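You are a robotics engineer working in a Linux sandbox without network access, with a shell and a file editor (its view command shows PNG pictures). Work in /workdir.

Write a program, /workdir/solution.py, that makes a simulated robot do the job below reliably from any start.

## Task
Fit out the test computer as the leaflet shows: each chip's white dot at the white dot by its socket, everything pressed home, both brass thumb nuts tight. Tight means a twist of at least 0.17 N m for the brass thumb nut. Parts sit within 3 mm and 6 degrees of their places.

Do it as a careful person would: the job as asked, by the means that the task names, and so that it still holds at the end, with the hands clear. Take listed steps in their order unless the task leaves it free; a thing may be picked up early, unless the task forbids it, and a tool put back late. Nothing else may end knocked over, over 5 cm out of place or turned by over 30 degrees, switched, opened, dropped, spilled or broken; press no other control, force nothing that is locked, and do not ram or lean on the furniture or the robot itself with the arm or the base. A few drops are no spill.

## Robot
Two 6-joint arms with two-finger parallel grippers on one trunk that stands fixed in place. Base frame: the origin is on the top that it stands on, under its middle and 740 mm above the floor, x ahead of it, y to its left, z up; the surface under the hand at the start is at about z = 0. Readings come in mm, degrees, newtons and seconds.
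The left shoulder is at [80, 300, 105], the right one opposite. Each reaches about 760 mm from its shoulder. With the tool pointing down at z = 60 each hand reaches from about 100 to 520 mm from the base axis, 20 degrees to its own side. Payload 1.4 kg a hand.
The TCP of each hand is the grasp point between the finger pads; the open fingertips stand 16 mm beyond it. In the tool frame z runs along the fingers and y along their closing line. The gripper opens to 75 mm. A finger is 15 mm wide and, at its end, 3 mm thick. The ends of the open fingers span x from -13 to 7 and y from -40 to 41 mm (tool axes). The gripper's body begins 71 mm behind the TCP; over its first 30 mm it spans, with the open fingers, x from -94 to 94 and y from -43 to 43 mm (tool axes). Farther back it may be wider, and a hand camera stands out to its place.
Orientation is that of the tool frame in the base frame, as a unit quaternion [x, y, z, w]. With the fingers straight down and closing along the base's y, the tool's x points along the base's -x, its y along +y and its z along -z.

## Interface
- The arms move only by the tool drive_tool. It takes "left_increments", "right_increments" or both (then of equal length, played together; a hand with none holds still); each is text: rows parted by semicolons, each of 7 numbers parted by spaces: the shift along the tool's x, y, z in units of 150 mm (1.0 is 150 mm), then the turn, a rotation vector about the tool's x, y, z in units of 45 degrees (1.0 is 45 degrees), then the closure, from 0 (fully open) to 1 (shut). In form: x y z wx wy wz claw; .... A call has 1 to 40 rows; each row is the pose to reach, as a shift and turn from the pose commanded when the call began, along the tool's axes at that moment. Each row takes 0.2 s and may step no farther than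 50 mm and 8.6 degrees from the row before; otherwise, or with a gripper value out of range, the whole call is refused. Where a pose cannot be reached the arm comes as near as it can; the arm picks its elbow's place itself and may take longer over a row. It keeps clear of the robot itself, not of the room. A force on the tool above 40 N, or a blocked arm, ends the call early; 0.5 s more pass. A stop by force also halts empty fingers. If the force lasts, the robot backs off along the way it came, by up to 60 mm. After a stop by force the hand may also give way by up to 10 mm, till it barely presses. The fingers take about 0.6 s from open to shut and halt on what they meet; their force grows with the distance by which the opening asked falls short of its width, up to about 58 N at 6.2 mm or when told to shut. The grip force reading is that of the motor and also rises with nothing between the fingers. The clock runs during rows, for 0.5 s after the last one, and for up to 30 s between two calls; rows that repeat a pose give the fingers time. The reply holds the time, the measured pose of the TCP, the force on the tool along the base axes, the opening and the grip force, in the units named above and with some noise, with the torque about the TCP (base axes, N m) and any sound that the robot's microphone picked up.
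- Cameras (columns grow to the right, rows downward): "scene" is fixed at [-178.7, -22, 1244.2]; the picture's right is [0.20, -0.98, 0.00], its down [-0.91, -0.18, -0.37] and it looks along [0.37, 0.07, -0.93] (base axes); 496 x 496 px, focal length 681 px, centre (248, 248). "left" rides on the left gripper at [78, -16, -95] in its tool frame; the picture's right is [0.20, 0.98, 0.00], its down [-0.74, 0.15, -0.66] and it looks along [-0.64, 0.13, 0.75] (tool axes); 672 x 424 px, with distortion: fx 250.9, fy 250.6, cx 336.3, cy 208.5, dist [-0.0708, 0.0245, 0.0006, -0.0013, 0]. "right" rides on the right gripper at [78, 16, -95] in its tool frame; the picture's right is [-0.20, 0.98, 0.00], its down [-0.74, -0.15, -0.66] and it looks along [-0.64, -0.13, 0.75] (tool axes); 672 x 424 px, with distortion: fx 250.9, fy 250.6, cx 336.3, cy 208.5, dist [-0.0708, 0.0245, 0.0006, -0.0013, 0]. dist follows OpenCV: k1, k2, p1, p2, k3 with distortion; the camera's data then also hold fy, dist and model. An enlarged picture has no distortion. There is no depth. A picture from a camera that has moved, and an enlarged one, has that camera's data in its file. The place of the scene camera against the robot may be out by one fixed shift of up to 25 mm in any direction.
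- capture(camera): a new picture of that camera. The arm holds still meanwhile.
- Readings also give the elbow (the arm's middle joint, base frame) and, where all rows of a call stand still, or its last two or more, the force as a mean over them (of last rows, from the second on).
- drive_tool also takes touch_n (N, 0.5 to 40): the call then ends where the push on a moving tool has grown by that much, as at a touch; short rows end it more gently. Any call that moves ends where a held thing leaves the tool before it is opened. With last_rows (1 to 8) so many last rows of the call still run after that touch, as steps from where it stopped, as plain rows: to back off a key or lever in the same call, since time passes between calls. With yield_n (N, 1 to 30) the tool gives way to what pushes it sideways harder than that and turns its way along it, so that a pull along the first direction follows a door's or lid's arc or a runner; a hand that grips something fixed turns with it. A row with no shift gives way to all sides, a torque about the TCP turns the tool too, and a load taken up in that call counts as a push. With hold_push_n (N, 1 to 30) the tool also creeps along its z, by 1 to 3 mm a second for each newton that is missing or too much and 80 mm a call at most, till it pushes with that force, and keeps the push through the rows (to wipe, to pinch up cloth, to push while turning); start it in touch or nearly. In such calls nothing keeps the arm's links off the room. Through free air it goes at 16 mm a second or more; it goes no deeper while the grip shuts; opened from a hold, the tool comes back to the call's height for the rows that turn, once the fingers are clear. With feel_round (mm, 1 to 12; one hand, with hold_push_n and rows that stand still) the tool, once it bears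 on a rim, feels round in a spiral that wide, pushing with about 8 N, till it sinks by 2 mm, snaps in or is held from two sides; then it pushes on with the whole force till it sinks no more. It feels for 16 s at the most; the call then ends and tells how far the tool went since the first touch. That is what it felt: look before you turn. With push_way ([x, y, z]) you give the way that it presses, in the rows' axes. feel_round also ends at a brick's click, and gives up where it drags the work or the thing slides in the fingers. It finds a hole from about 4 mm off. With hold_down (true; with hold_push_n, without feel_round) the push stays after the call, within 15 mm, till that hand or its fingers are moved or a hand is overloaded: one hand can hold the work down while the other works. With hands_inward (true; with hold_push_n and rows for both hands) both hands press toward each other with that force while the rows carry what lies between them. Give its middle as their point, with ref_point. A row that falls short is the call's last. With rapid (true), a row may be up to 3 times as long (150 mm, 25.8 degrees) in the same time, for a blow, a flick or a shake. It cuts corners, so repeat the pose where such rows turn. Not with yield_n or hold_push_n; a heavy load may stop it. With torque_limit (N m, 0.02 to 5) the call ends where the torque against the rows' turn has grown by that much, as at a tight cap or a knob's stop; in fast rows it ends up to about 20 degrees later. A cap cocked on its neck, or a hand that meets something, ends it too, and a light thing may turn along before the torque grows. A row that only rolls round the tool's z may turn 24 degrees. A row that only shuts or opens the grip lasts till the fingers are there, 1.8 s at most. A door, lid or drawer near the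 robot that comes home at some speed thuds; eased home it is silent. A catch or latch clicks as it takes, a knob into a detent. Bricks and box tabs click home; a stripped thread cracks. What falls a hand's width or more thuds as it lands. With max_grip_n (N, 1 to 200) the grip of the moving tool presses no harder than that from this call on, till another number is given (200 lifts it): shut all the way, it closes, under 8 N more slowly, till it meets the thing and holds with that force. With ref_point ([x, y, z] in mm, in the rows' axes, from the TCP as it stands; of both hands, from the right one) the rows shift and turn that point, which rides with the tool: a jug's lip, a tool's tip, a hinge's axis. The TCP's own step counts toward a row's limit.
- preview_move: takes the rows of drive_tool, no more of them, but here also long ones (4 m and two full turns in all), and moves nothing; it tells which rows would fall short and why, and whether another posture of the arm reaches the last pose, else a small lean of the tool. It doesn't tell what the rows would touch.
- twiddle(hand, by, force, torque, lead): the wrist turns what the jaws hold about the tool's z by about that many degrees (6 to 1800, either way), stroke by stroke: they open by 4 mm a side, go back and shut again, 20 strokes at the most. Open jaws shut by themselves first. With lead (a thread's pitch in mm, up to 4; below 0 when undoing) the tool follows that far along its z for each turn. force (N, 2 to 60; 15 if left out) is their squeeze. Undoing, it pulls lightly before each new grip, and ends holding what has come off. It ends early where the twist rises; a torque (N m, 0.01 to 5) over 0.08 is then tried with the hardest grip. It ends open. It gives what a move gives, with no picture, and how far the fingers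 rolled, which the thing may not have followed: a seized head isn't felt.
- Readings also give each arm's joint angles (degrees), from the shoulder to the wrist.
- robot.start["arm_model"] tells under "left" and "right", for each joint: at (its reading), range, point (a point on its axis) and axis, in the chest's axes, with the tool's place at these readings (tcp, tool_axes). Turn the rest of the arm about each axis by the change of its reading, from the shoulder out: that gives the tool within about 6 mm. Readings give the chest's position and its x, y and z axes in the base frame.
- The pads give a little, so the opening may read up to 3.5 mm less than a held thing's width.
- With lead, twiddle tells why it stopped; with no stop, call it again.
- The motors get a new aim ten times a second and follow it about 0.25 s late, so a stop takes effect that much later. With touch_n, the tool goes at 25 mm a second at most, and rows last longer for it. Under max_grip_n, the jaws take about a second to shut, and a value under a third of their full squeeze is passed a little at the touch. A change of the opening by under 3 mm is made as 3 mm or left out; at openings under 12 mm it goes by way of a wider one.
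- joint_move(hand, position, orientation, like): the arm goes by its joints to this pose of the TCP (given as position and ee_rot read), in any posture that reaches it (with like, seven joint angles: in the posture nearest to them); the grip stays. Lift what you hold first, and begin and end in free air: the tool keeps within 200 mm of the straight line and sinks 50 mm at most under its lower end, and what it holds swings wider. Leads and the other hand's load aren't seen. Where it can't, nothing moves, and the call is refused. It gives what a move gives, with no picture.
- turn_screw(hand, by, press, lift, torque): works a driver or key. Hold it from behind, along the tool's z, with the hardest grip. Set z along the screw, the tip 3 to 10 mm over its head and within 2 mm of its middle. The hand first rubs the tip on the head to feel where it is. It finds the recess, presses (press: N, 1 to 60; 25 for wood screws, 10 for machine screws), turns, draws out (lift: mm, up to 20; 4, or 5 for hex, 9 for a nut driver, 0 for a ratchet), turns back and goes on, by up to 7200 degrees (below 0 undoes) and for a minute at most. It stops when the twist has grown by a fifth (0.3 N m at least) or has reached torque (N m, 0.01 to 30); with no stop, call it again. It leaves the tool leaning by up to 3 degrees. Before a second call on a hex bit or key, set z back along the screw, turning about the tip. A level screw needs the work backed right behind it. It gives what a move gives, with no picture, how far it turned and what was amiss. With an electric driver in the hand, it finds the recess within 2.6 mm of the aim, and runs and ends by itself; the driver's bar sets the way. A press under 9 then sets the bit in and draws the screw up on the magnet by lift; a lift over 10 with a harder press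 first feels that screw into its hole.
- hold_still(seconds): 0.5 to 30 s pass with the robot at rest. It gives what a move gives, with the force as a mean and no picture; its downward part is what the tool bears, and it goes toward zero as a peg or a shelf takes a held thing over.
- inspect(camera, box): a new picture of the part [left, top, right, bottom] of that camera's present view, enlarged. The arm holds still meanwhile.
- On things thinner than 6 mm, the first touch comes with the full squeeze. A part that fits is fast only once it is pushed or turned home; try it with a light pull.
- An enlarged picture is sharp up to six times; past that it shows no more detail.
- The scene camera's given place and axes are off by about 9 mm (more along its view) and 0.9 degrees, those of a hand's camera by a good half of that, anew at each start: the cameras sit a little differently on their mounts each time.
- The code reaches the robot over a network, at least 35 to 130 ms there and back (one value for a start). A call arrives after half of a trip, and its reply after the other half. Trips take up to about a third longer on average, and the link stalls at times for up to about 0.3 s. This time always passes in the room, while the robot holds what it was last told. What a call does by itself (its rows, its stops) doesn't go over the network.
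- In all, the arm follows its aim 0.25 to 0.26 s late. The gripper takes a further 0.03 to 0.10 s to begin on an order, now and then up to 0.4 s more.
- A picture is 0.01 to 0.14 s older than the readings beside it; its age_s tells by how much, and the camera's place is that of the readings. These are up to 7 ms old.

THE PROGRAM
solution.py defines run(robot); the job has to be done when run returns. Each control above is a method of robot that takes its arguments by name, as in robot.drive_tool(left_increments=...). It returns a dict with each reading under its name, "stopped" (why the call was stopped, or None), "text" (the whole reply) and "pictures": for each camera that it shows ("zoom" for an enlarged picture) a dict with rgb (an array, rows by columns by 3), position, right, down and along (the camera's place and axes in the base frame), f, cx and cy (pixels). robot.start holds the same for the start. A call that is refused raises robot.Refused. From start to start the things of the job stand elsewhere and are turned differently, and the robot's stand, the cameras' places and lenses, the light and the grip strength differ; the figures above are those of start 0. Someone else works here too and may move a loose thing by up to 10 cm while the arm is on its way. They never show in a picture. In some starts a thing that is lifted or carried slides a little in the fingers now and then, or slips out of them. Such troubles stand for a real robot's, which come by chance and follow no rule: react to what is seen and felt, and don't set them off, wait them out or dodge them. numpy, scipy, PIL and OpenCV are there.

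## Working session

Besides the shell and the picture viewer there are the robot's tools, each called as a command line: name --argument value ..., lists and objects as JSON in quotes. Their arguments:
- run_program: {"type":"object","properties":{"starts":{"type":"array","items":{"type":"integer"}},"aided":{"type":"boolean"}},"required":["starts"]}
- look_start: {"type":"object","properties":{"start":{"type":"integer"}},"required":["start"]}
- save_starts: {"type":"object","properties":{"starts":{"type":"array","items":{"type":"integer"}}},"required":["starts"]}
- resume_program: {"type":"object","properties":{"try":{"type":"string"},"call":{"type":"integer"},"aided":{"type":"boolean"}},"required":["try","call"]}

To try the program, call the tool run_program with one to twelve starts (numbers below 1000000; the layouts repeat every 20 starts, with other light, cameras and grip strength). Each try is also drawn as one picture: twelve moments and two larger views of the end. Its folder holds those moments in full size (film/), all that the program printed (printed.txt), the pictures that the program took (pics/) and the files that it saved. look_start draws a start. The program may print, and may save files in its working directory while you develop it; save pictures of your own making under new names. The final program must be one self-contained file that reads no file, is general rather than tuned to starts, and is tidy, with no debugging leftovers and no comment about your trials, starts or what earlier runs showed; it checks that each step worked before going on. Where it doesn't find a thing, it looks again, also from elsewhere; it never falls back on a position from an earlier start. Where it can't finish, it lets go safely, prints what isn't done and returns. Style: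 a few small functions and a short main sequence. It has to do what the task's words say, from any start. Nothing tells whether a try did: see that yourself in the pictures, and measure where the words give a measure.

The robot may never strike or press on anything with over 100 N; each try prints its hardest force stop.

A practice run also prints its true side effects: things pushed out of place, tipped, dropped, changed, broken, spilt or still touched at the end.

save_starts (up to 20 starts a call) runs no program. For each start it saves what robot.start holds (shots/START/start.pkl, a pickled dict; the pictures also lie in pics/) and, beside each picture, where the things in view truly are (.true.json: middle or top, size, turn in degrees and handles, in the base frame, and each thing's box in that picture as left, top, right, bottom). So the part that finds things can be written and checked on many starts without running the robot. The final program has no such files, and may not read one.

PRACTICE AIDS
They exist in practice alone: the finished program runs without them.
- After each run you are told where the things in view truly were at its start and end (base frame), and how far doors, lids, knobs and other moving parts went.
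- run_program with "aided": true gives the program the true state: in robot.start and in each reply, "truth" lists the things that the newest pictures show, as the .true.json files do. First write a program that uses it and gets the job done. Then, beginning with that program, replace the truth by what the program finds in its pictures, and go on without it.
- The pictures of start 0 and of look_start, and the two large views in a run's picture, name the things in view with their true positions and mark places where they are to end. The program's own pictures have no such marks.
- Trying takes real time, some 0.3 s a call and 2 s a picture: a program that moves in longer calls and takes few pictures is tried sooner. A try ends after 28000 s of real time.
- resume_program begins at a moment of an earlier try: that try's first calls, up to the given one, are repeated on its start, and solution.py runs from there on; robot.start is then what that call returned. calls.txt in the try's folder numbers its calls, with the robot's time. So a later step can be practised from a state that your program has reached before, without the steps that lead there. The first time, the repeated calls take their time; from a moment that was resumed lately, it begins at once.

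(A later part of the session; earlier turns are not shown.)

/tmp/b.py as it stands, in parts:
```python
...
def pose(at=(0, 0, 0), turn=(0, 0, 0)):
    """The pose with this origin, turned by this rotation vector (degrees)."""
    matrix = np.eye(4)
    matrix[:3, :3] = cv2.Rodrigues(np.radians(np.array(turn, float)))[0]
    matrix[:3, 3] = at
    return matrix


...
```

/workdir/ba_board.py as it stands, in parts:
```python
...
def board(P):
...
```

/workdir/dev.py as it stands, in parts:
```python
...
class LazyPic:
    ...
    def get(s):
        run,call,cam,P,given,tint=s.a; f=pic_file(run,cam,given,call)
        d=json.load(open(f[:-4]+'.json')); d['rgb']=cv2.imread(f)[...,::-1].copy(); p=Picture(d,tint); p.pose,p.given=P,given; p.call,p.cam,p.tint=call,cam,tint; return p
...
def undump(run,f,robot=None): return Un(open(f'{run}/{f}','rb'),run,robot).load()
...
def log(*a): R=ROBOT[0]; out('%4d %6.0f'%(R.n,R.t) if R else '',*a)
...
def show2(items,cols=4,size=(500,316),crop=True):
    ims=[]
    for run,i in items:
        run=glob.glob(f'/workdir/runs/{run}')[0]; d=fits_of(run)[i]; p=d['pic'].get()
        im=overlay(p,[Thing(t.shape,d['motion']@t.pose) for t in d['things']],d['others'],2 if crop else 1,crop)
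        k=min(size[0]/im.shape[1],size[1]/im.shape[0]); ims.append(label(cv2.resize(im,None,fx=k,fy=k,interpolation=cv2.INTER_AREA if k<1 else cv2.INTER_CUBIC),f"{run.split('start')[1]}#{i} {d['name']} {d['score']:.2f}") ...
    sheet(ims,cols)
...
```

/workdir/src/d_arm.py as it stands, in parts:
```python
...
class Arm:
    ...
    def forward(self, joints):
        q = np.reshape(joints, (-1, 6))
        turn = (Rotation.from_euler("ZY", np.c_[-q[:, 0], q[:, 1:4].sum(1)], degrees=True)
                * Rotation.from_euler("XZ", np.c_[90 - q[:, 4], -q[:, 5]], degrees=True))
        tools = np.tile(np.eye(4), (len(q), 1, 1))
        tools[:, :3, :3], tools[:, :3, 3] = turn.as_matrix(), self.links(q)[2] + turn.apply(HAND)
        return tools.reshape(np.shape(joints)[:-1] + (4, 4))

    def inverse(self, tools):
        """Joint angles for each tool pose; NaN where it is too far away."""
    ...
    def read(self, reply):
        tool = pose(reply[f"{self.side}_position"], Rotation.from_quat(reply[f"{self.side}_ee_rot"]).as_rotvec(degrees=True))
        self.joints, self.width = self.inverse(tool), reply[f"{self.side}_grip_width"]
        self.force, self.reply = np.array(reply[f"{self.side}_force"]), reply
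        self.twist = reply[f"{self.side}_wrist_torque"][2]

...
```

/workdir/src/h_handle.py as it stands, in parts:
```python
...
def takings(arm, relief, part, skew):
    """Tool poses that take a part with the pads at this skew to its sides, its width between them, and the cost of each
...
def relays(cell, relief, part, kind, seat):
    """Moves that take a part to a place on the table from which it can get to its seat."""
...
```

```bash
cd /workdir && cat src/f_cell.py src/j_main.py; cat t99.py | head -30
```

```text
# ---------------------------------------------------------------- the cell

def corners_of(thing, margin=0.0):
    low, high = thing.shape.bounds[:, 0].min(0) - margin, thing.shape.bounds[:, 1].max(0) + margin
    return carry(thing.pose, list(itertools.product(*zip(low, high))))


def within(part, thing, margin):
    """Which points of the part lie in the box round the thing, widened by this margin."""
    points, bounds = carry(inv(thing.pose) @ part.pose, part.kind.skin), thing.shape.bounds
    return np.all((points > bounds[:, 0].min(0) - margin) & (points < bounds[:, 1].max(0) + margin), axis=1)


def table_tint(picture, board):
    """The colour cast of a picture, from the table round the board."""
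    around = [(u, v, 0) for u in range(-380, 381, 20) for v in range(-300, 191, 20) if abs(u) > 135 or abs(v) > 115]
    pixels = picture.pixels(carry(board, around))
    colours = picture.sample(pixels[None])[0][picture.holds(pixels)]
    like = likeness(colours, TABLE)
    tint = np.median(np.exp(colours[like >= np.median(like)]) - DARK, axis=0) / TABLE[:3]
    return tint / tint.mean()


def find_board(picture, others, middle, span, doubt):
    """The board's pose as this picture has it, and the score of that."""
    best = 0.0, None
    for _, place in itertools.islice(spot(picture, BOARD, flat(*middle, 0, -90), span, 4, 30), 3):
        found = fit(picture, [Thing(BOARD, place)], others, doubt, tries=10, enough=0.65)
        best = max(best, (found.score, found.motion @ place), key=lambda pair: pair[0])
        if best[0] > 0.6:
            break
    return best


def apart(postures, others):
    """How far each posture is from the nearest of the others."""
    return norm((postures[:, None] - others) * (1.5, 1, 1, 1, 1.5, 0.5), axis=2).min(1)


class Cell:
    """The two arms and all that is known of the things on the table."""

    def __init__(self, robot):
        self.robot, self.arms = robot, [Arm(robot, side) for side in ("left", "right")]
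        self.board, self.holders, self.parts, self.sightings = Thing(BOARD, None), [], [], []
        self.searched, self.active, self.setbacks, self.chance = set(), self.arms[0], 0, np.random.default_rng(0)
        self.scene, self.misses, self.dropped = Picture(robot.start["pictures"]["scene"]), [], []

    @property
    def troubles(self):
        """What a step may end with: a failed check, a refused call, or a search or sum that has no result."""
        return Trouble, self.robot.Refused, ValueError, IndexError

    def things(self, *without):
        return [thing for thing in [self.board, *self.holders, *self.parts] if thing.pose is not None and thing not in without]

    def relief(self, *without):
        """What the arms have to keep clear of, with room for tray and rack as long as they have not been found."""
        fixed = [Thing(ROOM, self.board.pose), Thing(STANDS, np.eye(4))] + [Thing(CLUTTER, self.board.pose)] * (len(self.holders) < 2)
        return Relief(self.things(self.active.held, *without) + fixed)

    def shift(self, thing, motion):
        """Moves a thing on the table, with the parts that are in it, by the level share of this motion."""
        moved = motion @ thing.pose
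        motion = flat(*moved[:2, 3], thing.pose[2, 3], heading(motion[:, 0])) @ pose(-thing.pose[:3, 3])
        for part in self.contents(thing):
            part.pose, part.seen_from = motion @ part.pose, None if part.seen_from is None else carry(motion, part.seen_from)
        thing.pose = motion @ thing.pose
        return motion

    def contents(self, thing):
        """The parts that stand in a thing, or lie on or against it."""
        return [part for part in self.parts if part.holder is thing or (
            part.holder is None and part not in (thing, self.active.held) and within(part, thing, 4).any())]

    def travel(self, arm, joints):
        load = None if arm.held is None else carry(arm.held.in_hand, arm.held.kind.skin)
        joints = arm.bounded(joints)
        stops = route(arm, joints, self.relief(), load)
        arm.drift = np.eye(4)
        if not arm.drive(arm.sweep([stop - arm.offsets for stop in stops])) or norm(gap(arm.tool, arm.forward(joints))[:3]) > 25:
            raise Trouble("the arm was stopped on its way")

    def try_travel(self, arm, joints):
        with contextlib.suppress(Trouble):
            self.travel(arm, joints)
            return True
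        return False

    def look_elsewhere(self, arm, point, along, distances=(200, 260)):
        """Takes the camera to some other place nearby from which it sees this point, if it can along this line."""
        joints, sights = viewpoints(arm, point, distances, self.relief())
        away = norm(joints - arm.joints, axis=1)
        order = np.argsort(away / 100 + 3 * (away < 20) - 2 * abs(sights @ along) + self.chance.random(len(joints)) / 2)
        any(self.try_travel(arm, joints[k]) for k in order[:3])

    def other(self, arm):
        return self.arms[arm is self.arms[0]]

    def take_up(self, arm):
        """Gets the other arm out of this one's way. A stop of that one has set this one's command anew as well."""
        self.park(self.other(arm))
        if arm is not self.active:
            arm.anchor()
        self.active = arm

    def park(self, arm):
        if abs(arm.joints + arm.offsets - PARKED).max() > 6:
            self.travel(arm, PARKED)
        if arm.opening < 55 and not arm.held:
            arm.grip(60)

    def calibrate(self, arm):
        """Looks at the board and the fingers in many postures, and solves for joint offsets and camera mount.
        Where the board is not found, the next posture lies nearer to one in which it was."""
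        self.take_up(arm)
        targets = carry(self.board.pose, [(u, v, PCB) for u, v in ((0, 0), (-60, -30), (60, -30), (40, 40))])
        relief = self.relief()
        choices = np.concatenate([viewpoints(arm, target, (190, 250, 330), relief)[0] for target in targets])
        cameras, taken, seen, stride = arm.forward(choices) @ arm.mount, [], [], np.inf
        merit = cameras[:, 2, 3] - 2 * norm(np.cross(cameras[:, :3, 3] - targets[0], cameras[:, :3, :3] @ (0, -0.3, 0.95)), axis=1)
        for _ in range(30):
            taken.append(choices[merit.argmax()])
            if self.try_travel(arm, taken[-1]):
                if len(seen) < 4:
                    arm.grip((OPENING, 45, 20, 60)[len(seen)])
                if self.sight_board(arm, len(seen)):
                    seen, stride = seen + taken[-1:], 2 * stride
                    if len(seen) <= 4:
                        self.sight_fingers(arm)
                elif seen:
                    stride = max(apart(taken[-1][None], seen)[0] / 2, 30)
            if len(seen) >= 9:
                arm.calibrated = True
                return
            merit = apart(choices, taken) * (apart(choices, seen) < stride if seen else 1)
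        raise Trouble(f"the {arm.side} camera does not find the board")

    def sight_board(self, arm, seen):
        picture = arm.look(corners_of(self.board, 10 if seen else 150))
        others = arm.hand(picture) + self.things(self.board)
        if seen:
            doubt = (8, 8, 8, 2, 2, 2) if seen < 4 else (3, 3, 3, 0.8, 0.8, 0.8)
            place = self.board.pose
        else:
            doubt, (_, place) = (3, 3, 3, 1, 1, 1), find_board(picture, others, self.board.pose[:2, 3], 220, (8, 8, 8, 2.5, 2.5, 4))
            if place is None:
                return False
        found = fit(picture, [Thing(BOARD, place)], others, doubt, picture.pose, tries=12, enough=0.65)
        if found.score < 0.5 or found.count < 80:
            return False
        if not seen:
            arm.tint = table_tint(picture, found.motion @ place)
        self.add_sighting(arm, picture, found, place, (0.7, 0.7, 0.7, 0.2, 0.2, 0.2))
        return True

    def sight_fingers(self, arm):
        picture = arm.look(carry(arm.tool, list(itertools.product((7,), (-50, 50), (20, -35)))))
        *fingers, palm = arm.hand(picture)
        found = fit(picture, fingers, [palm] + self.things(), (4, 4, 4, 0.4, 0.4, 0.4), picture.pose, tries=10)
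        if found.score > 0.55:
            self.add_sighting(arm, picture, found, palm.pose @ ROUNDING, (0.1, 0.1, 0.3, 0.02, 0.02, 0.1), False)

    def add_sighting(self, arm, picture, found, place, noise, of_board=True):
        spread = inv(found.weight + 1e-3 * np.eye(6)) + np.diag(np.square(noise))
        seen = inv(picture.pose) @ found.motion @ place
        self.sightings.append((arm, arm.joints, inv(seen), np.linalg.cholesky(inv(spread)).T, of_board))
        self.solve()

    def solve(self):
        """The joint offsets, camera mounts and board pose that suit all sightings best."""
        def misses(values):
            rows = [values[:24] / np.tile([2] * 6 + [4] * 3 + [0.5] * 3, 2)]
            for arm, own in zip(self.arms, values[:24].reshape(2, 12)):
                arm.offsets, arm.camera_error = own[:6], pose(own[6:9], own[9:])
            self.board.pose = flat(*values[24:26], 0, values[26])
            for arm, joints, seen, weight, of_board in self.sightings:
                place = inv(arm.forward(joints + arm.offsets)) @ self.board.pose if of_board else np.eye(4)
                rows.append(weight @ gap(np.eye(4), inv(arm.mount) @ place @ seen))
            return np.concatenate(rows)

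        now = [np.r_[arm.offsets, gap(np.eye(4), arm.camera_error)] for arm in self.arms]
        start = np.r_[now[0], now[1], self.board.pose[:2, 3], heading(self.board.pose[:, 0])]
        misses(least_squares(misses, start, loss="soft_l1", f_scale=2, ftol=1e-4, max_nfev=12).x)


# ---------------------------------------------------------------- the job

def set_up(cell):
    score, cell.board.pose = find_board(cell.scene, [], (300, 100), 450, (10, 10, 0.3, 0.1, 0.1, 4))
    if score < 0.2:
        cell.scene = Picture(cell.robot.capture(camera="scene")["pictures"]["scene"])
        score, cell.board.pose = find_board(cell.scene, [], (300, 100), 450, (10, 10, 0.3, 0.1, 0.1, 4))
    if cell.board.pose is None:
        raise Trouble("the board is not in sight")
    for arm in cell.arms:
        cell.calibrate(arm)
    cell.take_up(cell.arms[0])
    survey(cell, lambda: not missing(cell), cell.board.pose[:3, 3])


def fetch(cell, kind, place):
    """Gets a part of this kind into the hand that can seat it, and gives it its place, as turned to suit the grip."""
    for _ in range(5):
        move = choose(cell, kind, cell.board.pose @ place)
        log("MOVE", kind.name, move.arm.side, move.direct, "grip" if move.width else "DRAG", move.cost, gap(np.eye(4), move.start), (move.goal - move.start)[:2, 3], "tilt", turn_of(flat(0, 0, 0, 90 - heading(move.grip[:, 1])) @ move.grip @ pose(turn=(0, 180, 0)))[1], move.grip[:3, 3])
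        turned = inv(cell.board.pose) @ move.goal
        (pick if move.width else drag)(cell, move)
        if move.direct:
            if move.part.kind is LYING_FUSE:
                stand_up(cell, move.arm, cell.board.pose @ turned, lean(move.hold))
            move.part.place = turned
            return
        if move.width:
            put_down(cell, move.arm, move.goal)
    raise Trouble(f"the {kind.name} can't be brought to its seat")


def bound_for(part, place):
    return part.place is not None and norm(gap(part.place, place)[:3]) < 1


def put_in(cell, kind, place):
    """Gets a part of this kind into its seat and lets it go. One that is in the hand for this seat is used."""
    if cell.active.held and not bound_for(cell.active.held, place):
        set_aside(cell, cell.active)
    if not cell.active.held:
        fetch(cell, kind, place)
    arm, part = cell.active, cell.active.held
    (start_nut if kind is NUT else insert)(cell, arm, cell.board.pose @ part.place)
    let_go(arm)
    part.holder, part.placed = cell.board, True
    arm.slide((0, 0, 25))
    return part


def go_back(cell, place):
    """Takes the hand back to a part that has been let go at this place, if there is one."""
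    for part in cell.parts:
        if part.placed and bound_for(part, place):
            seat = cell.board.pose @ part.place
            cell.take_up(part.arm)
            cell.travel(part.arm, part.arm.inverse(raised(seat, 30) @ inv(part.in_hand)))
            see_board(cell, part.arm, seat)
            return part


def needs_regrip(cell, place):
    """Whether there is little room at this place for a hand that holds a fuse by its sides, and none stands ready to be taken by its faces."""
    holds = np.array([grip_at(0, 0, FUSE.bite, turn, tilt) for turn in FUSE.turns for tilt in range(-30, 31, 5)])
    ways = np.array([raised(cell.board.pose @ place, height) for height in (0, 9, 20)]) @ holds[:, None]
    room = max((hurdle(arm, ways, cell.relief(), FUSE.width + 6) < 4).sum() for arm in cell.arms)
    log("room", room)
    return room < 5 and not any(part.kind is FUSE for part in cell.parts)


def fit_part(cell, kind, place):
    part = go_back(cell, place) or put_in(cell, kind, place)
    seat = cell.board.pose @ part.place
    (screw_on if kind is NUT else press_home)(cell, part, seat)
    part.home, arm = True, cell.active
    if norm(gap(seat, arm.drift @ seat)[:2]) > 5:
        arm.drift = cell.shift(cell.board, inv(arm.drift)) @ arm.drift
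    return part


def set_aside(cell, arm):
    """Puts the held part down on the table. One that can't stand there is forgotten."""
    part, relief = arm.held, cell.relief()
    tipped = [pose(turn=(0, tip, 0)) for tip in ((-90, 90, -45, 45, 0) if part.kind is FUSE else (0,))]
    places = np.array([flat(*place, yaw) @ raised(tip, -carry(tip, part.kind.skin)[:, 2].min())
                       for place in free_places(cell, arm)[:20] for yaw in range(0, 360, 30) for tip in tipped])
    costs = hurdle(arm, np.array([raised(places, height) for height in (0, 14)]).swapaxes(0, 1) @ inv(part.in_hand), relief, arm.width + 12)
    put_down(cell, arm, places[costs.argmin()])
    if part.kind in (FUSE, MEMORY, *CARDS):
        cell.parts.remove(part)


def find_board_again(cell, arm):
    for _ in range(6):
        cell.look_elsewhere(arm, cell.board.pose[:3, 3], (0, 0, 1), (300, 380))
        if relocate_board(cell, arm, arm.look(corners_of(cell.board, 120))):
            return
    raise Trouble("the board is not in sight")


def left_at_seat(cell, gone):
    """Whether this is a part that stands upright in a slot and was lost right over its seat, so that it may be in it."""
    return (isinstance(gone, Part) and gone.place is not None and norm(gap(gone.pose, cell.board.pose @ gone.place)[:2]) < 60
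            and (gone.kind in (MEMORY, *CARDS) or (gone.kind is FUSE and gone.holder is None)))


def recover(cell, trouble):
    """Backs off, frees the hand unless it is worth another try, and looks for whatever is no longer where it was."""
    arm, gone = cell.active, getattr(trouble, "thing", None)
    around = arm.tool[:3, 3]
    if not arm.held:
        arm.grip(max(arm.width, 12) + 10)
    back_off(arm, 25)
    arm.anchor()
    arm.lag = np.zeros(6)
    if gone is cell.board:
        find_board_again(cell, arm)
    elif left_at_seat(cell, gone):
        gone.holder, gone.placed = cell.board, True
    elif not (arm.held and arm.held.kind in (MEMORY, *CARDS)):
        if arm.held:
            set_aside(cell, arm)
        look_for(cell, gone, around)


def do_step(cell, kind, place):
    trouble = None
    for cell.setbacks in range(7):
        try:
            if trouble:
                recover(cell, trouble)
            if place is FUSE_PLACES[0] and needs_regrip(cell, place):
                fit_part(cell, kind, FUSE_PLACES[1]).home = False
            return fit_part(cell, kind, place)
        except cell.troubles as caught:
            log("TROUBLE", repr(caught)[:80])
            trouble = caught
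    raise Trouble(f"the {kind.name} can't be fitted ({trouble})")


def stand_back(cell):
    arm = cell.active
    with contextlib.suppress(*cell.troubles):
        if arm.held:
            set_aside(cell, arm)
    with contextlib.suppress(*cell.troubles):
        arm.grip(max(arm.width, 30))
        cell.park(arm)


def run(robot):
    cell, left = Cell(robot), list(SEATS)
    try:
        set_up(cell)
        while left:
            do_step(cell, *left[0])
            left.pop(0)
        print("Done: every part is home and both thumb nuts are tight.")
    except cell.troubles as trouble:
        print(f"Stopped: {trouble}. Not fitted: {', '.join(kind.name for kind, _ in left)}.")
    if cell.board.pose is not None:
        stand_back(cell)
from dev import *
run=glob.glob('/workdir/runs/078_start125')[0]
cell=Un(open(f'{run}/cell_807.pkl','rb'),run,None).load()
a=cell.arms[0]
for q in ([29,34,55,90,99,60],[29,34,55,95,99,60],[29,34,55,105,99,60],[21,-14,143,45,71,117],[21,-14,143,45,71,124],[21,50,20,45,71,24]):
    q=np.array(q,float); t=time.time()
    try: b=a.bounded(q); print(q,b.round(1),gap(a.forward(q),a.forward(b)).round(1),'%.2fs'%(time.time()-t))
    except Trouble as e: print(q,e)
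# press_top choices
for r in ('078_start140','078_start138','078_start139','078_start131','078_start137','078_start150'):
    run=glob.glob('/workdir/runs/'+r)[0]; cell=undump(run,'cell.pkl'); o=[]
    allp=list(cell.parts)
    for part in allp:
        if part.kind in (*CHIPS,SINK) and part.place is not None:
            order=[k for k,_ in SEATS]
            cell.parts=[p for p in allp if p.place is not None and order.index(p.kind)<=order.index(part.kind)]
            arm=part.arm; seat=cell.board.pose@part.place; top=np.array([0,0,part.kind.height+5])
            turns = np.array(list(itertools.product(range(0, 360, 30), range(-30, 31, 10))))
            tools = np.array([resting_on(tool, top) for tool in (inv(part.in_hand), *(grip_at(0, 0, 0, *turn) for turn in turns))])
            h=hurdle(arm, descent(arm, seat @ tools), cell.relief(part), 0); c=np.r_[-30,abs(turns[:,1])/10]+h; b=c.argmin()
            o.append('%s %.1f %s'%(part.kind.name[:4],h[0],'' if b==0 else str(turns[b-1])+'%.1f'%c[b]))
    print(r,o)
```

```bash
cd /workdir && cat t93.py; sed -n 1,200p dev.py | grep -n "def \|pkl" | head -40; python t93.py 079_start151 366 371;  python t93.py 079_start151 382 386
```

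```text
from dev import *
run=glob.glob('/workdir/runs/'+sys.argv[1])[0]; D=undump(run,'drives.pkl'); cell=undump(run,'cell.pkl')
for d in D:
    if int(sys.argv[2])<=d['n']<=int(sys.argv[3]):
        a=cell.arms[d['side']=='right']; T=a.forward(d['told']+d['offsets']); P=a.forward(d['joints']+d['offsets'])
        print(d['n'],'told',T[:3,3].round(1),'is',P[:3,3].round(1),'dq',(d['told']-d['joints']).round(2),d['joints'].round(),'F',d['force'])
5:def shape_names():
8:def _shape_names():
19:    def __init__(s,f): super().__init__(f); s.N=shape_names()
20:    def persistent_id(s,o):
25:    def __init__(s,f,run,robot=None): super().__init__(f); s.run=run; s.robot=robot; s.cache={}
26:    def persistent_load(s,p):
33:def pic_index(run): return [(f[:-5]+'.png',json.load(open(f))) for f in sorted(glob.glob(f'{run}/pics/*_*.json')) if 'true' not in f]
34:def pic_file(run,cam,given,call):
45:    def __init__(s,*a): s.a=a; s.call=a[1]
46:    def get(s):
49:def dump(o,f):
51:def undump(run,f,robot=None): return Un(open(f'{run}/{f}','rb'),run,robot).load()
53:    def __init__(s,r): s.r=r; s.start=r.start; s.Refused=r.Refused; s.n=0; s.p=0; s.t=0; s.real=0; s.truth=r.start.get('truth')
54:    def __getattr__(s,name):
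55:        def call(**kw):
65:def log(*a): R=ROBOT[0]; out('%4d %6.0f'%(R.n,R.t) if R else '',*a)
68:def init(s,data,tint=1.0):
72:def name_of(t): return getattr(getattr(t,'kind',None),'name',None) or (shape_names().get(id(t.shape)) or ('?',))[0]
73:def fit(picture,things,others,doubt,frame=None,tries=1,enough=0.75):
82:def seated_pose(views,part,seat):
92:def log_views(views,part,f):
99:def light(p):
103:def cinit(s,*a): _cinit(s,*a); CELL[0]=s
106:def route(arm,goal,relief,load=None):
111:def drive(s,path,**kw):
115:def held_truth(a):
122:def truth(name):
125:def checkpoint(): dump(CELL[0],'cell_%d.pkl'%ROBOT[0].n); log('CHECKPOINT')
126:def resume(robot,run,n):
127:    run='/workdir/runs/'+run; robot.n=n; cell=CELL[0]=undump(run,'cell_%d.pkl'%n,robot)
132:def side_view(cell,arm,name):
137:    home=other.inverse(other.told); other.drive(other.sweep([J[k]-other.offsets])); p=other.look(corners_of(part,20)); dump((light(p),part,arm.fingers(arm.tool)),name+'.pkl'); other.drive(other.sweep([home]))
138:def harness(robot,body):
143:        dump(FITS,'fits.pkl'); dump(DRIVES,'drives.pkl'); dump(SEATED,'seated.pkl'); dump(CELL[0],'cell.pkl'); print('calls',R.n,'robot s %.0f real %.0f (in calls %.0f) cpu %.0f'%(R.t,time.time()-t,R.real,time.process_time()-c))
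144:def show(run,idx,cols=3,size=(560,354),crop=False,f='/workdir/v/a.png',refit=False):
145:    F=undump(run,'fits.pkl'); ims=[]
151:def true_pose(t):
154:def setup6(robot,arms=('left',)):
162:def parts6(cell):
170:def park(cell,arm): cell.travel(arm,np.array([0,-20,85,70,90,0.]))
367 told [-42.8 418.5  23.3] is [-42.7 418.8  24.5] dq [ 0.06  0.24  0.08 -0.27  0.15  0.21] [-134.   17.  120.   79.   69.  -91.] F [ 0.7 -2.3  0.9]
368 told [-42.8 419.   23.7] is [-42.3 419.2  25. ] dq [ 0.13  0.31 -0.01 -0.24  0.28  0.22] [-134.   17.  120.   79.   69.  -91.] F [ 1.7 -2.5  0.2]
369 told [-42.7 418.9  17.7] is [-41.3 418.9  22.1] dq [-0.05  0.67  0.18 -0.98  0.27  0.18] [-134.   18.  120.   78.   69.  -90.] F [-0.6  0.   1.8]
370 told [-72.2 459.3   7. ] is [-57.2 443.7  20.2] dq [ 0.09  0.29 -0.76 -4.94 -0.   -1.29] [-132.   24.  112.   80.   68.  -88.] F [ 1.2 -3.3  1.7]
371 told [-72.3 459.5  46.8] is [-64.1 450.4  45.9] dq [ 0.4  -0.79 -1.29 -1.35  0.27 -0.12] [-132.   21.  108.   85.   68.  -90.] F [-0.5 -2.2 -1.6]
383 told [-45.4 418.6  23.8] is [-45.4 419.4  25.5] dq [-0.01  0.47  0.07 -0.2   0.2   0.18] [-133.   18.  119.   79.   70.  -91.] F [ 0.1 -1.1 -0.3]
384 told [-45.4 418.6  17.9] is [-44.9 419.1  22.2] dq [ 0.01  0.74  0.28 -0.87  0.27  0.21] [-133.   18.  119.   78.   70.  -91.] F [-0.6  0.2  1.9]
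385 told [-84.  450.9   6.6] is [-65.1 437.   20.3] dq [-0.31  0.59 -1.2  -4.89  0.63 -0.97] [-134.   25.  111.   81.   70.  -91.] F [ 2.8 -3.4  2.5]
386 told [-84.1 451.   46.4] is [-83.  452.   44.1] dq [-0.18 -0.27 -0.26  0.48  0.27 -0.16] [-134.   22.  106.   84.   70.  -92.] F [ 0.  -0.4 -0.9]
```

```bash
cd /workdir && cat > t100.py <<'E'
from dev import *
import re
for run in sorted(glob.glob('/workdir/runs/07[0-9]_*')+glob.glob('/workdir/runs/06[4-9]_*')):
    if not os.path.exists(run+'/drives.pkl') or not os.path.exists(run+'/log.txt'): continue
    L=open(run+'/log.txt').read().split('\n')
    if not any('dragged' in l for l in L): continue
    try: D={d['n']:d for d in undump(run,'drives.pkl')}
    except Exception as e: continue
    arms=undump(run,'cell.pkl').arms
    nums=lambda s:[float(x) for x in re.findall(r'-?\d+\.?\d*(?:e-?\d+)?',s)]
    for i,l in enumerate(L):
        if 'dragged' not in l: continue
        m=[x for x in L[:i] if 'MOVE' in x][-1]; br=re.findall(r'\[([^\]]*)\]',m); st=np.array(nums(br[0])); sh=np.array(nums(br[1]))
        nx=[x for x in L[i:] if 'MOVE' in x or 'FOUND' in x]
        nx=nx[0] if nx else None
        en=np.array(nums(re.findall(r'\[([^\]]*)\]',nx)[0])) if nx else st*np.nan
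        n=int(l.split()[0]); d=D.get(n); d0=D.get(n-1)
        a=arms[d['side']=='right']; T=a.forward(d['joints']+d['offsets']); T0=a.forward(d0['joints']+d0['offsets'])
        u=np.r_[sh/norm(sh),0]
        print(run[-12:],m.split()[3][:5],'len %.0f got %5.1f'%(norm(sh),(en-st)[:2]@u[:2]),'bank %4.0f tilt %4.0f'%(np.degrees(np.arcsin(T[2,1])),np.degrees(np.arcsin(T[2,0]))),'z.u %.2f y.u %.2f'%(T[:3,2]@u,abs(T[:3,1]@u)),'dz %.1f'%(T[2,3]-T0[2,3]),'Fz %.1f %.1f'%(d0['force'][2],d['force'][2]),'dir %.0f'%((np.degrees(np.arctan2(sh[1],sh[0]))-st[5])%360),st[:2].round())
E
python t100.py 2>&1 | tail -70
```

```text
/070_start69 fuse len 70 got  63.0 bank  -20 tilt   15 z.u -0.28 y.u 0.01 dz -1.1 Fz 2.0 2.8 dir 126 [156. 314.]
/070_start69 fuse len 70 got  58.3 bank   -2 tilt   -1 z.u -0.03 y.u 0.70 dz -0.0 Fz 2.5 3.5 dir 164 [366. 161.]
/070_start70 fuse len 35 got  27.0 bank   -0 tilt   -0 z.u -0.00 y.u 0.90 dz -0.4 Fz 1.1 2.4 dir 276 [233. 501.]
/070_start70 fuse len 70 got  61.5 bank   21 tilt    1 z.u -0.12 y.u 0.28 dz -1.5 Fz 4.3 2.5 dir 293 [136. 687.]
/070_start71 fuse len 70 got  56.2 bank   21 tilt    1 z.u -0.35 y.u 0.92 dz -0.5 Fz 3.6 3.1 dir 99 [124. 238.]
/070_start75 heat len 70 got  37.5 bank   19 tilt   14 z.u -0.13 y.u 0.31 dz -0.9 Fz 0.7 1.5 dir 166 [133. 335.]
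/072_start80 fuse len 70 got  59.8 bank   21 tilt    1 z.u -0.34 y.u 0.90 dz -0.7 Fz 2.1 2.6 dir 26 [140. 274.]
/072_start81 fuse len 70 got   1.9 bank    6 tilt   -2 z.u -0.10 y.u 0.86 dz -10.3 Fz 3.7 2.3 dir 171 [359. 492.]
/072_start82 fuse len 35 got  25.4 bank   -2 tilt    1 z.u -0.04 y.u 0.76 dz -0.5 Fz 1.8 4.9 dir 206 [370. 354.]
/072_start89 fuse len 70 got  60.3 bank  -20 tilt   15 z.u -0.28 y.u 0.00 dz -1.3 Fz 4.0 3.1 dir 126 [155. 314.]
/072_start90 fuse len 35 got  31.6 bank   -2 tilt    0 z.u -0.03 y.u 0.90 dz 0.0 Fz 4.2 3.8 dir 276 [235. 501.]
/072_start90 fuse len 70 got  61.6 bank   21 tilt    0 z.u -0.12 y.u 0.30 dz -1.5 Fz 2.2 2.2 dir 294 [136. 686.]
/072_start91 fuse len 70 got  58.9 bank   21 tilt    1 z.u -0.36 y.u 0.91 dz -0.4 Fz 4.5 2.2 dir 99 [125. 238.]
/072_start91 fuse len 35 got  27.6 bank   22 tilt   28 z.u 0.01 y.u 0.78 dz -0.6 Fz 5.0 4.3 dir 359 [-50. 407.]
075_start106 fuse len 70 got  59.7 bank    3 tilt   -2 z.u -0.06 y.u 0.76 dz -0.8 Fz 6.1 5.8 dir 27 [ 89. -36.]
075_start109 fuse len 70 got  55.9 bank    2 tilt    1 z.u -0.04 y.u 0.69 dz -0.1 Fz 2.5 3.1 dir 343 [365. 164.]
075_start109 fuse len 35 got  18.1 bank    3 tilt    1 z.u -0.05 y.u 1.00 dz -0.1 Fz 1.8 2.3 dir 282 [421. 160.]
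075_start109 fuse len 70 got  65.2 bank  -20 tilt   15 z.u -0.29 y.u 0.01 dz -1.2 Fz 3.7 2.4 dir 126 [154. 313.]
075_start110 fuse len 35 got  25.8 bank   -0 tilt   -0 z.u -0.00 y.u 0.90 dz -3.4 Fz 2.8 1.3 dir 276 [234. 501.]
075_start111 fuse len 70 got  58.0 bank   21 tilt    1 z.u -0.36 y.u 0.93 dz -0.7 Fz 3.8 2.6 dir 99 [124. 238.]
075_start111 fuse len 70 got  73.1 bank  -20 tilt   29 z.u -0.55 y.u 0.08 dz -0.9 Fz 3.7 5.1 dir 340 [-51. 406.]
075_start111 fuse len 35 got  15.4 bank   -1 tilt    6 z.u -0.11 y.u 0.06 dz 0.7 Fz 5.9 5.2 dir 99 [ 19. 434.]
075_start112 fuse len 70 got  14.9 bank    3 tilt   -0 z.u -0.06 y.u 0.94 dz -11.2 Fz 2.7 -0.2 dir 335 [400. 251.]
075_start112 fuse len 70 got  16.1 bank    2 tilt   -1 z.u -0.02 y.u 0.74 dz -8.4 Fz 0.6 0.5 dir 354 [404. 251.]
075_start112 fuse len 70 got  13.4 bank    3 tilt   -0 z.u -0.03 y.u 0.63 dz -11.1 Fz 3.7 0.0 dir 348 [408. 254.]
075_start112 fuse len 70 got  15.1 bank    3 tilt   -0 z.u -0.03 y.u 0.78 dz -10.7 Fz 2.2 0.7 dir 356 [408. 256.]
075_start112 fuse len 70 got   5.5 bank    3 tilt   -0 z.u -0.04 y.u 0.94 dz -11.1 Fz 2.6 -0.2 dir 158 [422. 267.]
075_start112 fuse len 70 got  -6.3 bank    3 tilt   -1 z.u -0.03 y.u 0.77 dz -10.2 Fz 2.4 -1.0 dir 175 [428. 269.]
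075_start112 fuse len 70 got   6.0 bank    2 tilt   -1 z.u -0.02 y.u 0.77 dz -10.1 Fz 3.0 -0.2 dir 177 [432. 274.]
075_start112 fuse len 70 got   5.4 bank    3 tilt   -0 z.u -0.02 y.u 0.48 dz -10.8 Fz 3.2 0.7 dir 199 [438. 279.]
075_start115 fuse len 70 got   9.9 bank   -2 tilt   -1 z.u 0.02 y.u 0.01 dz -11.4 Fz 2.3 -0.8 dir 181 [407. 594.]
076_start118 fuse len 35 got  42.4 bank   22 tilt   -2 z.u -0.26 y.u 0.57 dz -0.9 Fz 1.3 3.4 dir 132 [356. 700.]
076_start119 fuse len 35 got  53.1 bank  -21 tilt   -1 z.u -0.36 y.u 0.92 dz -1.3 Fz 3.1 2.6 dir 169 [ 40. 644.]
076_start120 fuse len 70 got  59.1 bank   22 tilt    1 z.u -0.36 y.u 0.90 dz -1.3 Fz 5.0 1.9 dir 26 [142. 274.]
076_start130 fuse len 35 got  23.4 bank    0 tilt   -0 z.u 0.01 y.u 0.89 dz -1.7 Fz -0.2 0.8 dir 276 [233. 501.]
076_start130 fuse len 70 got  65.1 bank   21 tilt    1 z.u -0.13 y.u 0.32 dz -1.9 Fz 2.9 2.6 dir 296 [139. 693.]
076_start135 heat len 70 got   4.9 bank   19 tilt   12 z.u -0.11 y.u 0.30 dz -5.5 Fz 0.9 0.0 dir 166 [133. 335.]
076_start135 heat len 70 got  -0.4 bank   18 tilt   -1 z.u -0.08 y.u 0.33 dz -3.1 Fz 0.7 -0.7 dir 327 [132. 342.]
076_start135 heat len 70 got   7.3 bank   17 tilt    0 z.u -0.08 y.u 0.25 dz -4.6 Fz 1.5 -0.4 dir 143 [134. 340.]
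076_start135 heat len 35 got   4.4 bank   17 tilt    0 z.u -0.08 y.u 0.24 dz -4.4 Fz 0.4 0.0 dir 144 [137. 346.]
076_start135 heat len 70 got   9.1 bank   17 tilt   -0 z.u 0.13 y.u 0.40 dz -4.3 Fz 0.5 0.9 dir 184 [139. 349.]
076_start135 heat len 35 got  10.3 bank   19 tilt    2 z.u -0.01 y.u 0.10 dz -0.7 Fz 1.2 2.1 dir 165 [135. 358.]
077_start129 fuse len 70 got  67.2 bank  -20 tilt   15 z.u -0.28 y.u 0.01 dz -1.2 Fz 4.0 2.9 dir 126 [155. 313.]
077_start129 fuse len 70 got  55.8 bank    1 tilt   14 z.u -0.09 y.u 0.96 dz -2.1 Fz 0.5 1.4 dir 356 [378. 162.]
077_start131 fuse len 35 got  28.7 bank   22 tilt   28 z.u 0.02 y.u 0.77 dz -1.4 Fz 4.9 6.1 dir 359 [-49. 407.]
077_start136 fuse len 35 got  43.0 bank   22 tilt   -1 z.u -0.14 y.u 0.33 dz -1.5 Fz 0.5 4.4 dir 177 [492.  -6.]
077_start136 fuse len 35 got  24.3 bank  -18 tilt   -0 z.u 0.25 y.u 0.77 dz -1.8 Fz 0.3 3.1 dir 19 [487.  40.]
077_start152 fuse len 70 got   3.9 bank    7 tilt    1 z.u -0.11 y.u 0.92 dz -5.5 Fz 3.4 2.7 dir 153 [410. 261.]
077_start155 heat len 70 got  13.3 bank   18 tilt   11 z.u -0.10 y.u 0.30 dz -7.7 Fz 0.7 -0.1 dir 166 [133. 335.]
078_start125 fuse len 35 got  29.6 bank   -1 tilt   -0 z.u -0.00 y.u 0.32 dz -0.3 Fz 1.6 3.8 dir 89 [511. 200.]
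078_start131 fuse len 70 got  58.8 bank   21 tilt    0 z.u -0.35 y.u 0.91 dz -0.5 Fz 5.4 3.3 dir 99 [125. 238.]
078_start131 fuse len 35 got  36.5 bank  -39 tilt  -17 z.u -0.62 y.u 0.78 dz -1.6 Fz 1.6 3.1 dir 99 [-49. 407.]
078_start138 fuse len 35 got  40.2 bank   22 tilt   -2 z.u -0.25 y.u 0.58 dz -1.2 Fz 1.8 5.2 dir 132 [357. 698.]
078_start141 fuse len 70 got   2.1 bank    5 tilt   -1 z.u -0.09 y.u 0.88 dz -10.8 Fz 4.4 2.4 dir 171 [357. 493.]
078_start144 fuse len 70 got  60.8 bank    3 tilt   16 z.u -0.06 y.u 1.00 dz -1.2 Fz 3.8 5.7 dir 262 [143. 247.]
078_start150 fuse len 35 got  27.3 bank   -1 tilt    0 z.u -0.01 y.u 0.92 dz -1.6 Fz 1.5 1.8 dir 274 [233. 501.]
078_start150 fuse len 70 got  63.9 bank   21 tilt    1 z.u -0.14 y.u 0.31 dz -2.4 Fz 2.3 4.2 dir 295 [135. 686.]
079_start125 fuse len 35 got  32.3 bank   -2 tilt   -0 z.u -0.00 y.u 0.32 dz -1.7 Fz 0.7 3.0 dir 89 [511. 199.]
079_start140 fuse len 70 got  61.3 bank   22 tilt    1 z.u -0.36 y.u 0.89 dz -1.1 Fz 4.1 3.6 dir 27 [142. 274.]
079_start149 fuse len 70 got  62.9 bank  -20 tilt   15 z.u -0.28 y.u 0.00 dz -1.4 Fz 4.2 4.0 dir 127 [157. 314.]
079_start151 fuse len 70 got  56.5 bank   22 tilt    1 z.u -0.38 y.u 0.92 dz -0.7 Fz 4.9 3.2 dir 98 [125. 238.]
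079_start151 fuse len 35 got   3.5 bank  -40 tilt  -15 z.u -0.48 y.u 0.74 dz -1.9 Fz 1.8 1.7 dir 79 [-49. 405.]
079_start151 fuse len 35 got   2.3 bank  -40 tilt  -16 z.u -0.63 y.u 0.77 dz -1.9 Fz 1.9 2.5 dir 96 [-51. 407.]
079_start151 fuse len 35 got  -1.4 bank  -40 tilt  -15 z.u -0.49 y.u 0.74 dz -1.5 Fz 2.3 1.7 dir 76 [-55. 405.]
079_start151 fuse len 35 got   0.9 bank  -37 tilt  -13 z.u 0.35 y.u 0.12 dz -3.1 Fz 0.8 4.8 dir 340 [-65. 397.]
079_start151 fuse len 35 got  -2.1 bank  -36 tilt  -12 z.u 0.36 y.u 0.13 dz -2.2 Fz 2.4 5.6 dir 342 [-65. 397.]
079_start151 fuse len 35 got  23.7 bank  -39 tilt  -17 z.u -0.68 y.u 0.72 dz -2.0 Fz 1.6 2.9 dir 101 [-69. 394.]
079_start151 fuse len 70 got   nan bank   39 tilt    3 z.u -0.19 y.u 0.16 dz -0.0 Fz 3.5 5.7 dir 140 [-88. 406.]
079_start158 fuse len 35 got  42.8 bank   22 tilt   -2 z.u -0.26 y.u 0.56 dz -3.6 Fz 0.9 2.8 dir 132 [357. 699.]
079_start158 fuse len 70 got  62.1 bank    3 tilt    1 z.u -0.05 y.u 0.90 dz -1.2 Fz 4.8 4.8 dir 131 [135. 647.]
```

```bash
cd /workdir && python -c "
from dev import *
show2([('079_start151',246),('079_start151',254),('079_start151',262),('079_start151',279)],2,(640,404),crop=False)"; cat src/b_models.py | sed -n 1,145p | grep -n -i "fuse\|ROOM\|STANDS\|AREA\|def finger" -A1 | head -70
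```

```text
27:ROOM = Shape([box(WALL - 200, 0, -1, 900, 400, 1600, WHITE), box(NEIGHBOUR + 300, 30, 0, 55, 600, 400, WHITE)]
28-             + [box(0, LEAFLET + 200 + 10 * k, 0, 19 * (k + 1), 440, 400, WHITE) for k in range(15)], 100)
29:STANDS = Shape([drum(0, 0, 0, 90, 96, BLACK), drum(0, 0, 0, 900, 56, BLACK)] + [box(58, y, 0, 3, 72, 200, BLACK) for y in (-300, 300)]
30-               + [drum(60, y, 0, 140, 84, BLACK) for y in (-300, 300)], 100)
--
37:def finger(side):
38-    cuts = [[(front, side * inner, z), (back, side * inner, z), (front, side * thick, z), (back, side * thin, z)]
--
97:FUSE = Kind("fuse", [box(0, 0, 6.4, 16.7, 4.1, 18, VIOLET), box(0, 0, 16.7, 18.7, 5.1, 19.1, VIOLET)]
98-            + [box(0, y, 0, 6.4, 0.7, 5.4, TIN) for y in (-4.9, 4.9)], 15, 6.4, turns=(0, 180), push=20, home=2.2)
99:FUSE_HEAD = flat(0, 0, 17.7)
100:LIE = pose((0, 0, 2.55), (0, -87.2, 0)) @ inv(FUSE_HEAD)
101:LYING_FUSE = Kind("fuse", [(carry(LIE, corners), paint) for corners, paint in FUSE.solids], 0.3, offsets=(5, 0))
102-SINK = Kind("heat sink", [box(0, 0, 3.7, 4.9, 53.7, 19, STEEL), box(0, 0, 0, 3.7, 53.8, 19.1, VAGUE)]
--
112:FUSE_PLACES = [flat(x, -76, 16.3, 90) for x in (-26, 16)]
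113-# What goes where on the board, in the leaflet's order.
--
115:         + [(FUSE, place) for place in FUSE_PLACES] + [(SINK, flat(-16, -38, 22.3))]
116-         + [(MEMORY, flat(68, 14 + 24 * k, 16.3)) for k in (3, 2, 1, 0)]
--
135:    holder: Thing = None            # the tray, rack or board that it stands in
136-    seen_from: np.ndarray = None    # the camera's place, as long as it has been seen from there only
```

View /workdir/v/a.png

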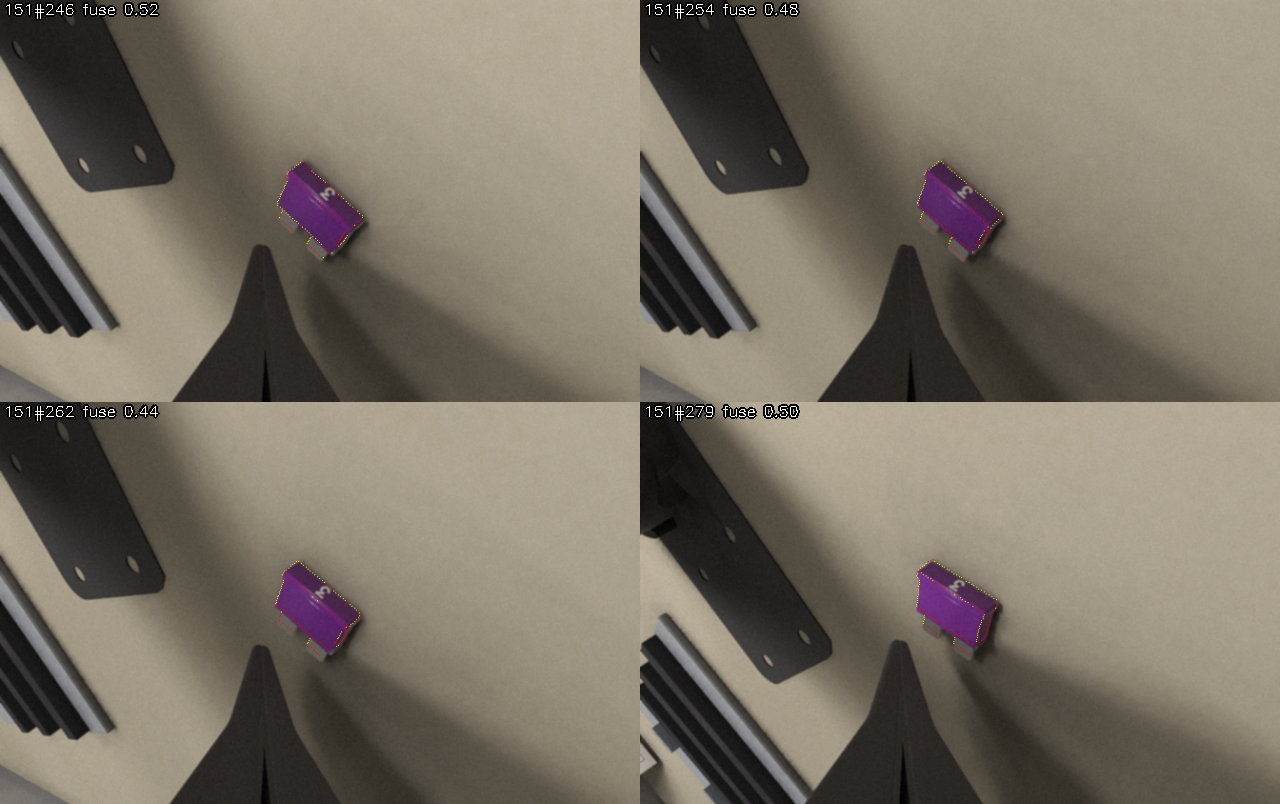

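```bash
cd /workdir && cat > t101.py <<'E'
from dev import *
for r,n in (('079_start151',360),('078_start131',None),('075_start111',None),('072_start91',None)):
    run=glob.glob('/workdir/runs/'+r)[0]
    if n is None:
        L=[l for l in open(run+'/log.txt') if 'STEP 6' in l]; n=int(L[0].split()[0])
    try: cell=undump(run,'cell_%d.pkl'%n)
    except Exception as e: print(r,e); continue
    cell.setbacks=0
    part=[p for p in cell.parts if p.kind is LYING_FUSE and not p.home][0]
    relief=cell.relief(part); arm=cell.arms[0]
    print(r,gap(np.eye(4),part.pose).round(1),arm.offsets.round(1))
    print(' lifts',[(s,round(float(takings(arm,relief,part,s)[2].min()),1)) for s in (0,-15,15,-28,28,-38,38,90,75,105,60,120)])
    t=time.time()
    mv=sorted(relays(cell,relief,part,FUSE,cell.board.pose@FUSE_PLACES[1]),key=lambda m:m.cost)
    for m in mv[:9]:
        T=m.start@m.grip
        print('  %.1f'%m.cost,'grip' if m.width else 'drag',(m.goal-m.start)[:2,3].round(),'bank %4.0f tilt %4.0f'%(np.degrees(np.arcsin(T[2,1])),np.degrees(np.arcsin(T[2,0]))),arm.inverse(T).round())
    print(time.time()-t)
E
python t101.py
```

```text
079_start151 [-49.3 404.8  -0.1  -0.1   0.1  40.6] [-2.5 -0.2  0.7  2.4  1.  -0.3]
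 lifts [(0, inf), (-15, inf), (15, inf), (-28, inf), (28, inf), (-38, inf), (38, 108.1), (90, 118.1), (75, 103.4), (105, inf), (60, 71.7), (120, inf)]
  26.5 drag [-17.  30.] bank  -38 tilt  -16 [-137.   18.  120.   80.   71.  -92.]
  28.0 drag [-66.  24.] bank  -38 tilt  -16 [-137.   18.  120.   80.   71.  -92.]
  28.3 drag [-27.  22.] bank  -38 tilt  -16 [-137.   18.  120.   80.   71.  -92.]
  29.7 drag [-35.   0.] bank  -38 tilt  -16 [-131.   19.  119.   82.   77.  -99.]
  33.6 drag [-33.  12.] bank  -38 tilt  -16 [-137.   18.  120.   80.   71.  -92.]
  37.9 drag [66. 24.] bank  -20 tilt   28 [-88.   3. 143.  62. 113. -73.]
  38.3 drag [27. 22.] bank   20 tilt   28 [-139.   23.  118.   75.   93.   32.]
  38.9 drag [-70.   0.] bank  -38 tilt  -16 [-137.   18.  120.   80.   71.  -92.]
  43.7 drag [33. 12.] bank   20 tilt  -35 [-105.   -5.  139.   66.  128.   90.]
1.2784926891326904
078_start131 [-49.  407.2  -0.1   0.1  -0.   40.8] [-2.4 -0.2  0.7  2.3  1.  -0.4]
 lifts [(0, inf), (-15, inf), (15, inf), (-28, inf), (28, 116.8), (-38, inf), (38, 80.7), (90, 95.1), (75, 89.1), (105, inf), (60, 61.4), (120, inf)]
  17.4 drag [-27.  22.] bank  -38 tilt  -16 [-137.   19.  120.   80.   71.  -91.]
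  18.3 drag [-66.  24.] bank  -38 tilt  -16 [-137.   19.  120.   80.   71.  -91.]
  23.8 drag [-33.  12.] bank  -38 tilt  -16 [-137.   19.  120.   80.   71.  -91.]
  26.7 drag [-70.   0.] bank  -38 tilt  -16 [-137.   19.  120.   80.   71.  -91.]
  27.1 drag [-35.   0.] bank  -38 tilt  -16 [-137.   19.  120.   80.   71.  -91.]
  28.3 drag [33. 12.] bank   20 tilt  -35 [-104.   -4.  138.   66.  128.   91.]
  29.9 drag [27. 22.] bank   20 tilt  -19 [-113.  -14.  142.   54.  118.   49.]
  29.9 drag [66. 24.] bank   20 tilt  -19 [-113.  -14.  142.   54.  118.   49.]
  31.1 drag [18. 30.] bank  -20 tilt  -19 [-128.    1.  131.   74.   79. -112.]
1.4352574348449707
075_start111 [-50.8 405.7   0.   -0.3  -0.   40.3] [-2.4 -0.1  0.7  2.2  1.  -0.3]
 lifts [(0, inf), (-15, inf), (15, inf), (-28, inf), (28, 146.6), (-38, inf), (38, 97.5), (90, 114.8), (75, 102.9), (105, inf), (60, 62.4), (120, inf)]
  22.8 drag [-18.  30.] bank  -38 tilt  -16 [-137.   19.  119.   80.   71.  -92.]
  23.9 drag [-27.  22.] bank  -38 tilt  -16 [-137.   19.  119.   80.   71.  -92.]
  24.1 drag [-66.  24.] bank  -38 tilt  -16 [-137.   19.  119.   80.   71.  -92.]
  29.6 drag [-33.  12.] bank  -38 tilt  -16 [-137.   19.  119.   80.   71.  -92.]
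  32.4 drag [66. 24.] bank  -20 tilt   28 [-89.   3. 143.  62. 113. -73.]
  32.9 drag [27. 22.] bank   20 tilt   28 [-139.   23.  117.   75.   93.   32.]
  33.9 drag [-70.   0.] bank  -38 tilt  -16 [-137.   19.  119.   80.   71.  -92.]
  35.4 drag [-35.   0.] bank  -38 tilt  -16 [-137.   19.  119.   80.   71.  -92.]
  37.3 drag [33. 12.] bank   20 tilt  -35 [-105.   -4.  139.   66.  128.   90.]
1.2877612113952637
072_start91 [-49.7 407.1  -0.1  -0.1  -0.1  40.6] [-2.4 -0.2  0.7  2.2  1.1 -0.1]
 lifts [(0, inf), (-15, inf), (15, inf), (-28, inf), (28, 120.8), (-38, inf), (38, 82.9), (90, 87.1), (75, 89.8), (105, inf), (60, 52.9), (120, inf)]
  18.1 drag [-27.  22.] bank  -38 tilt  -16 [-137.   19.  119.   80.   71.  -91.]
  19.0 drag [-66.  24.] bank  -38 tilt  -16 [-137.   19.  119.   80.   71.  -91.]
  24.5 drag [-33.  12.] bank  -38 tilt  -16 [-137.   19.  119.   80.   71.  -91.]
  25.7 drag [27. 22.] bank   20 tilt   28 [-138.   23.  117.   75.   92.   33.]
  27.5 drag [-70.   0.] bank  -38 tilt  -16 [-137.   19.  119.   80.   71.  -91.]
  28.1 drag [-35.   0.] bank  -38 tilt  -16 [-137.   19.  119.   80.   71.  -91.]
  28.4 drag [33. 12.] bank   20 tilt  -35 [-105.   -4.  139.   66.  128.   90.]
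  30.9 drag [66. 24.] bank   20 tilt  -19 [-114.  -14.  142.   54.  118.   48.]
  32.1 drag [-17.  30.] bank   20 tilt   -0 [-131.    1.  131.   63.  103.   51.]
1.3252289295196533
```

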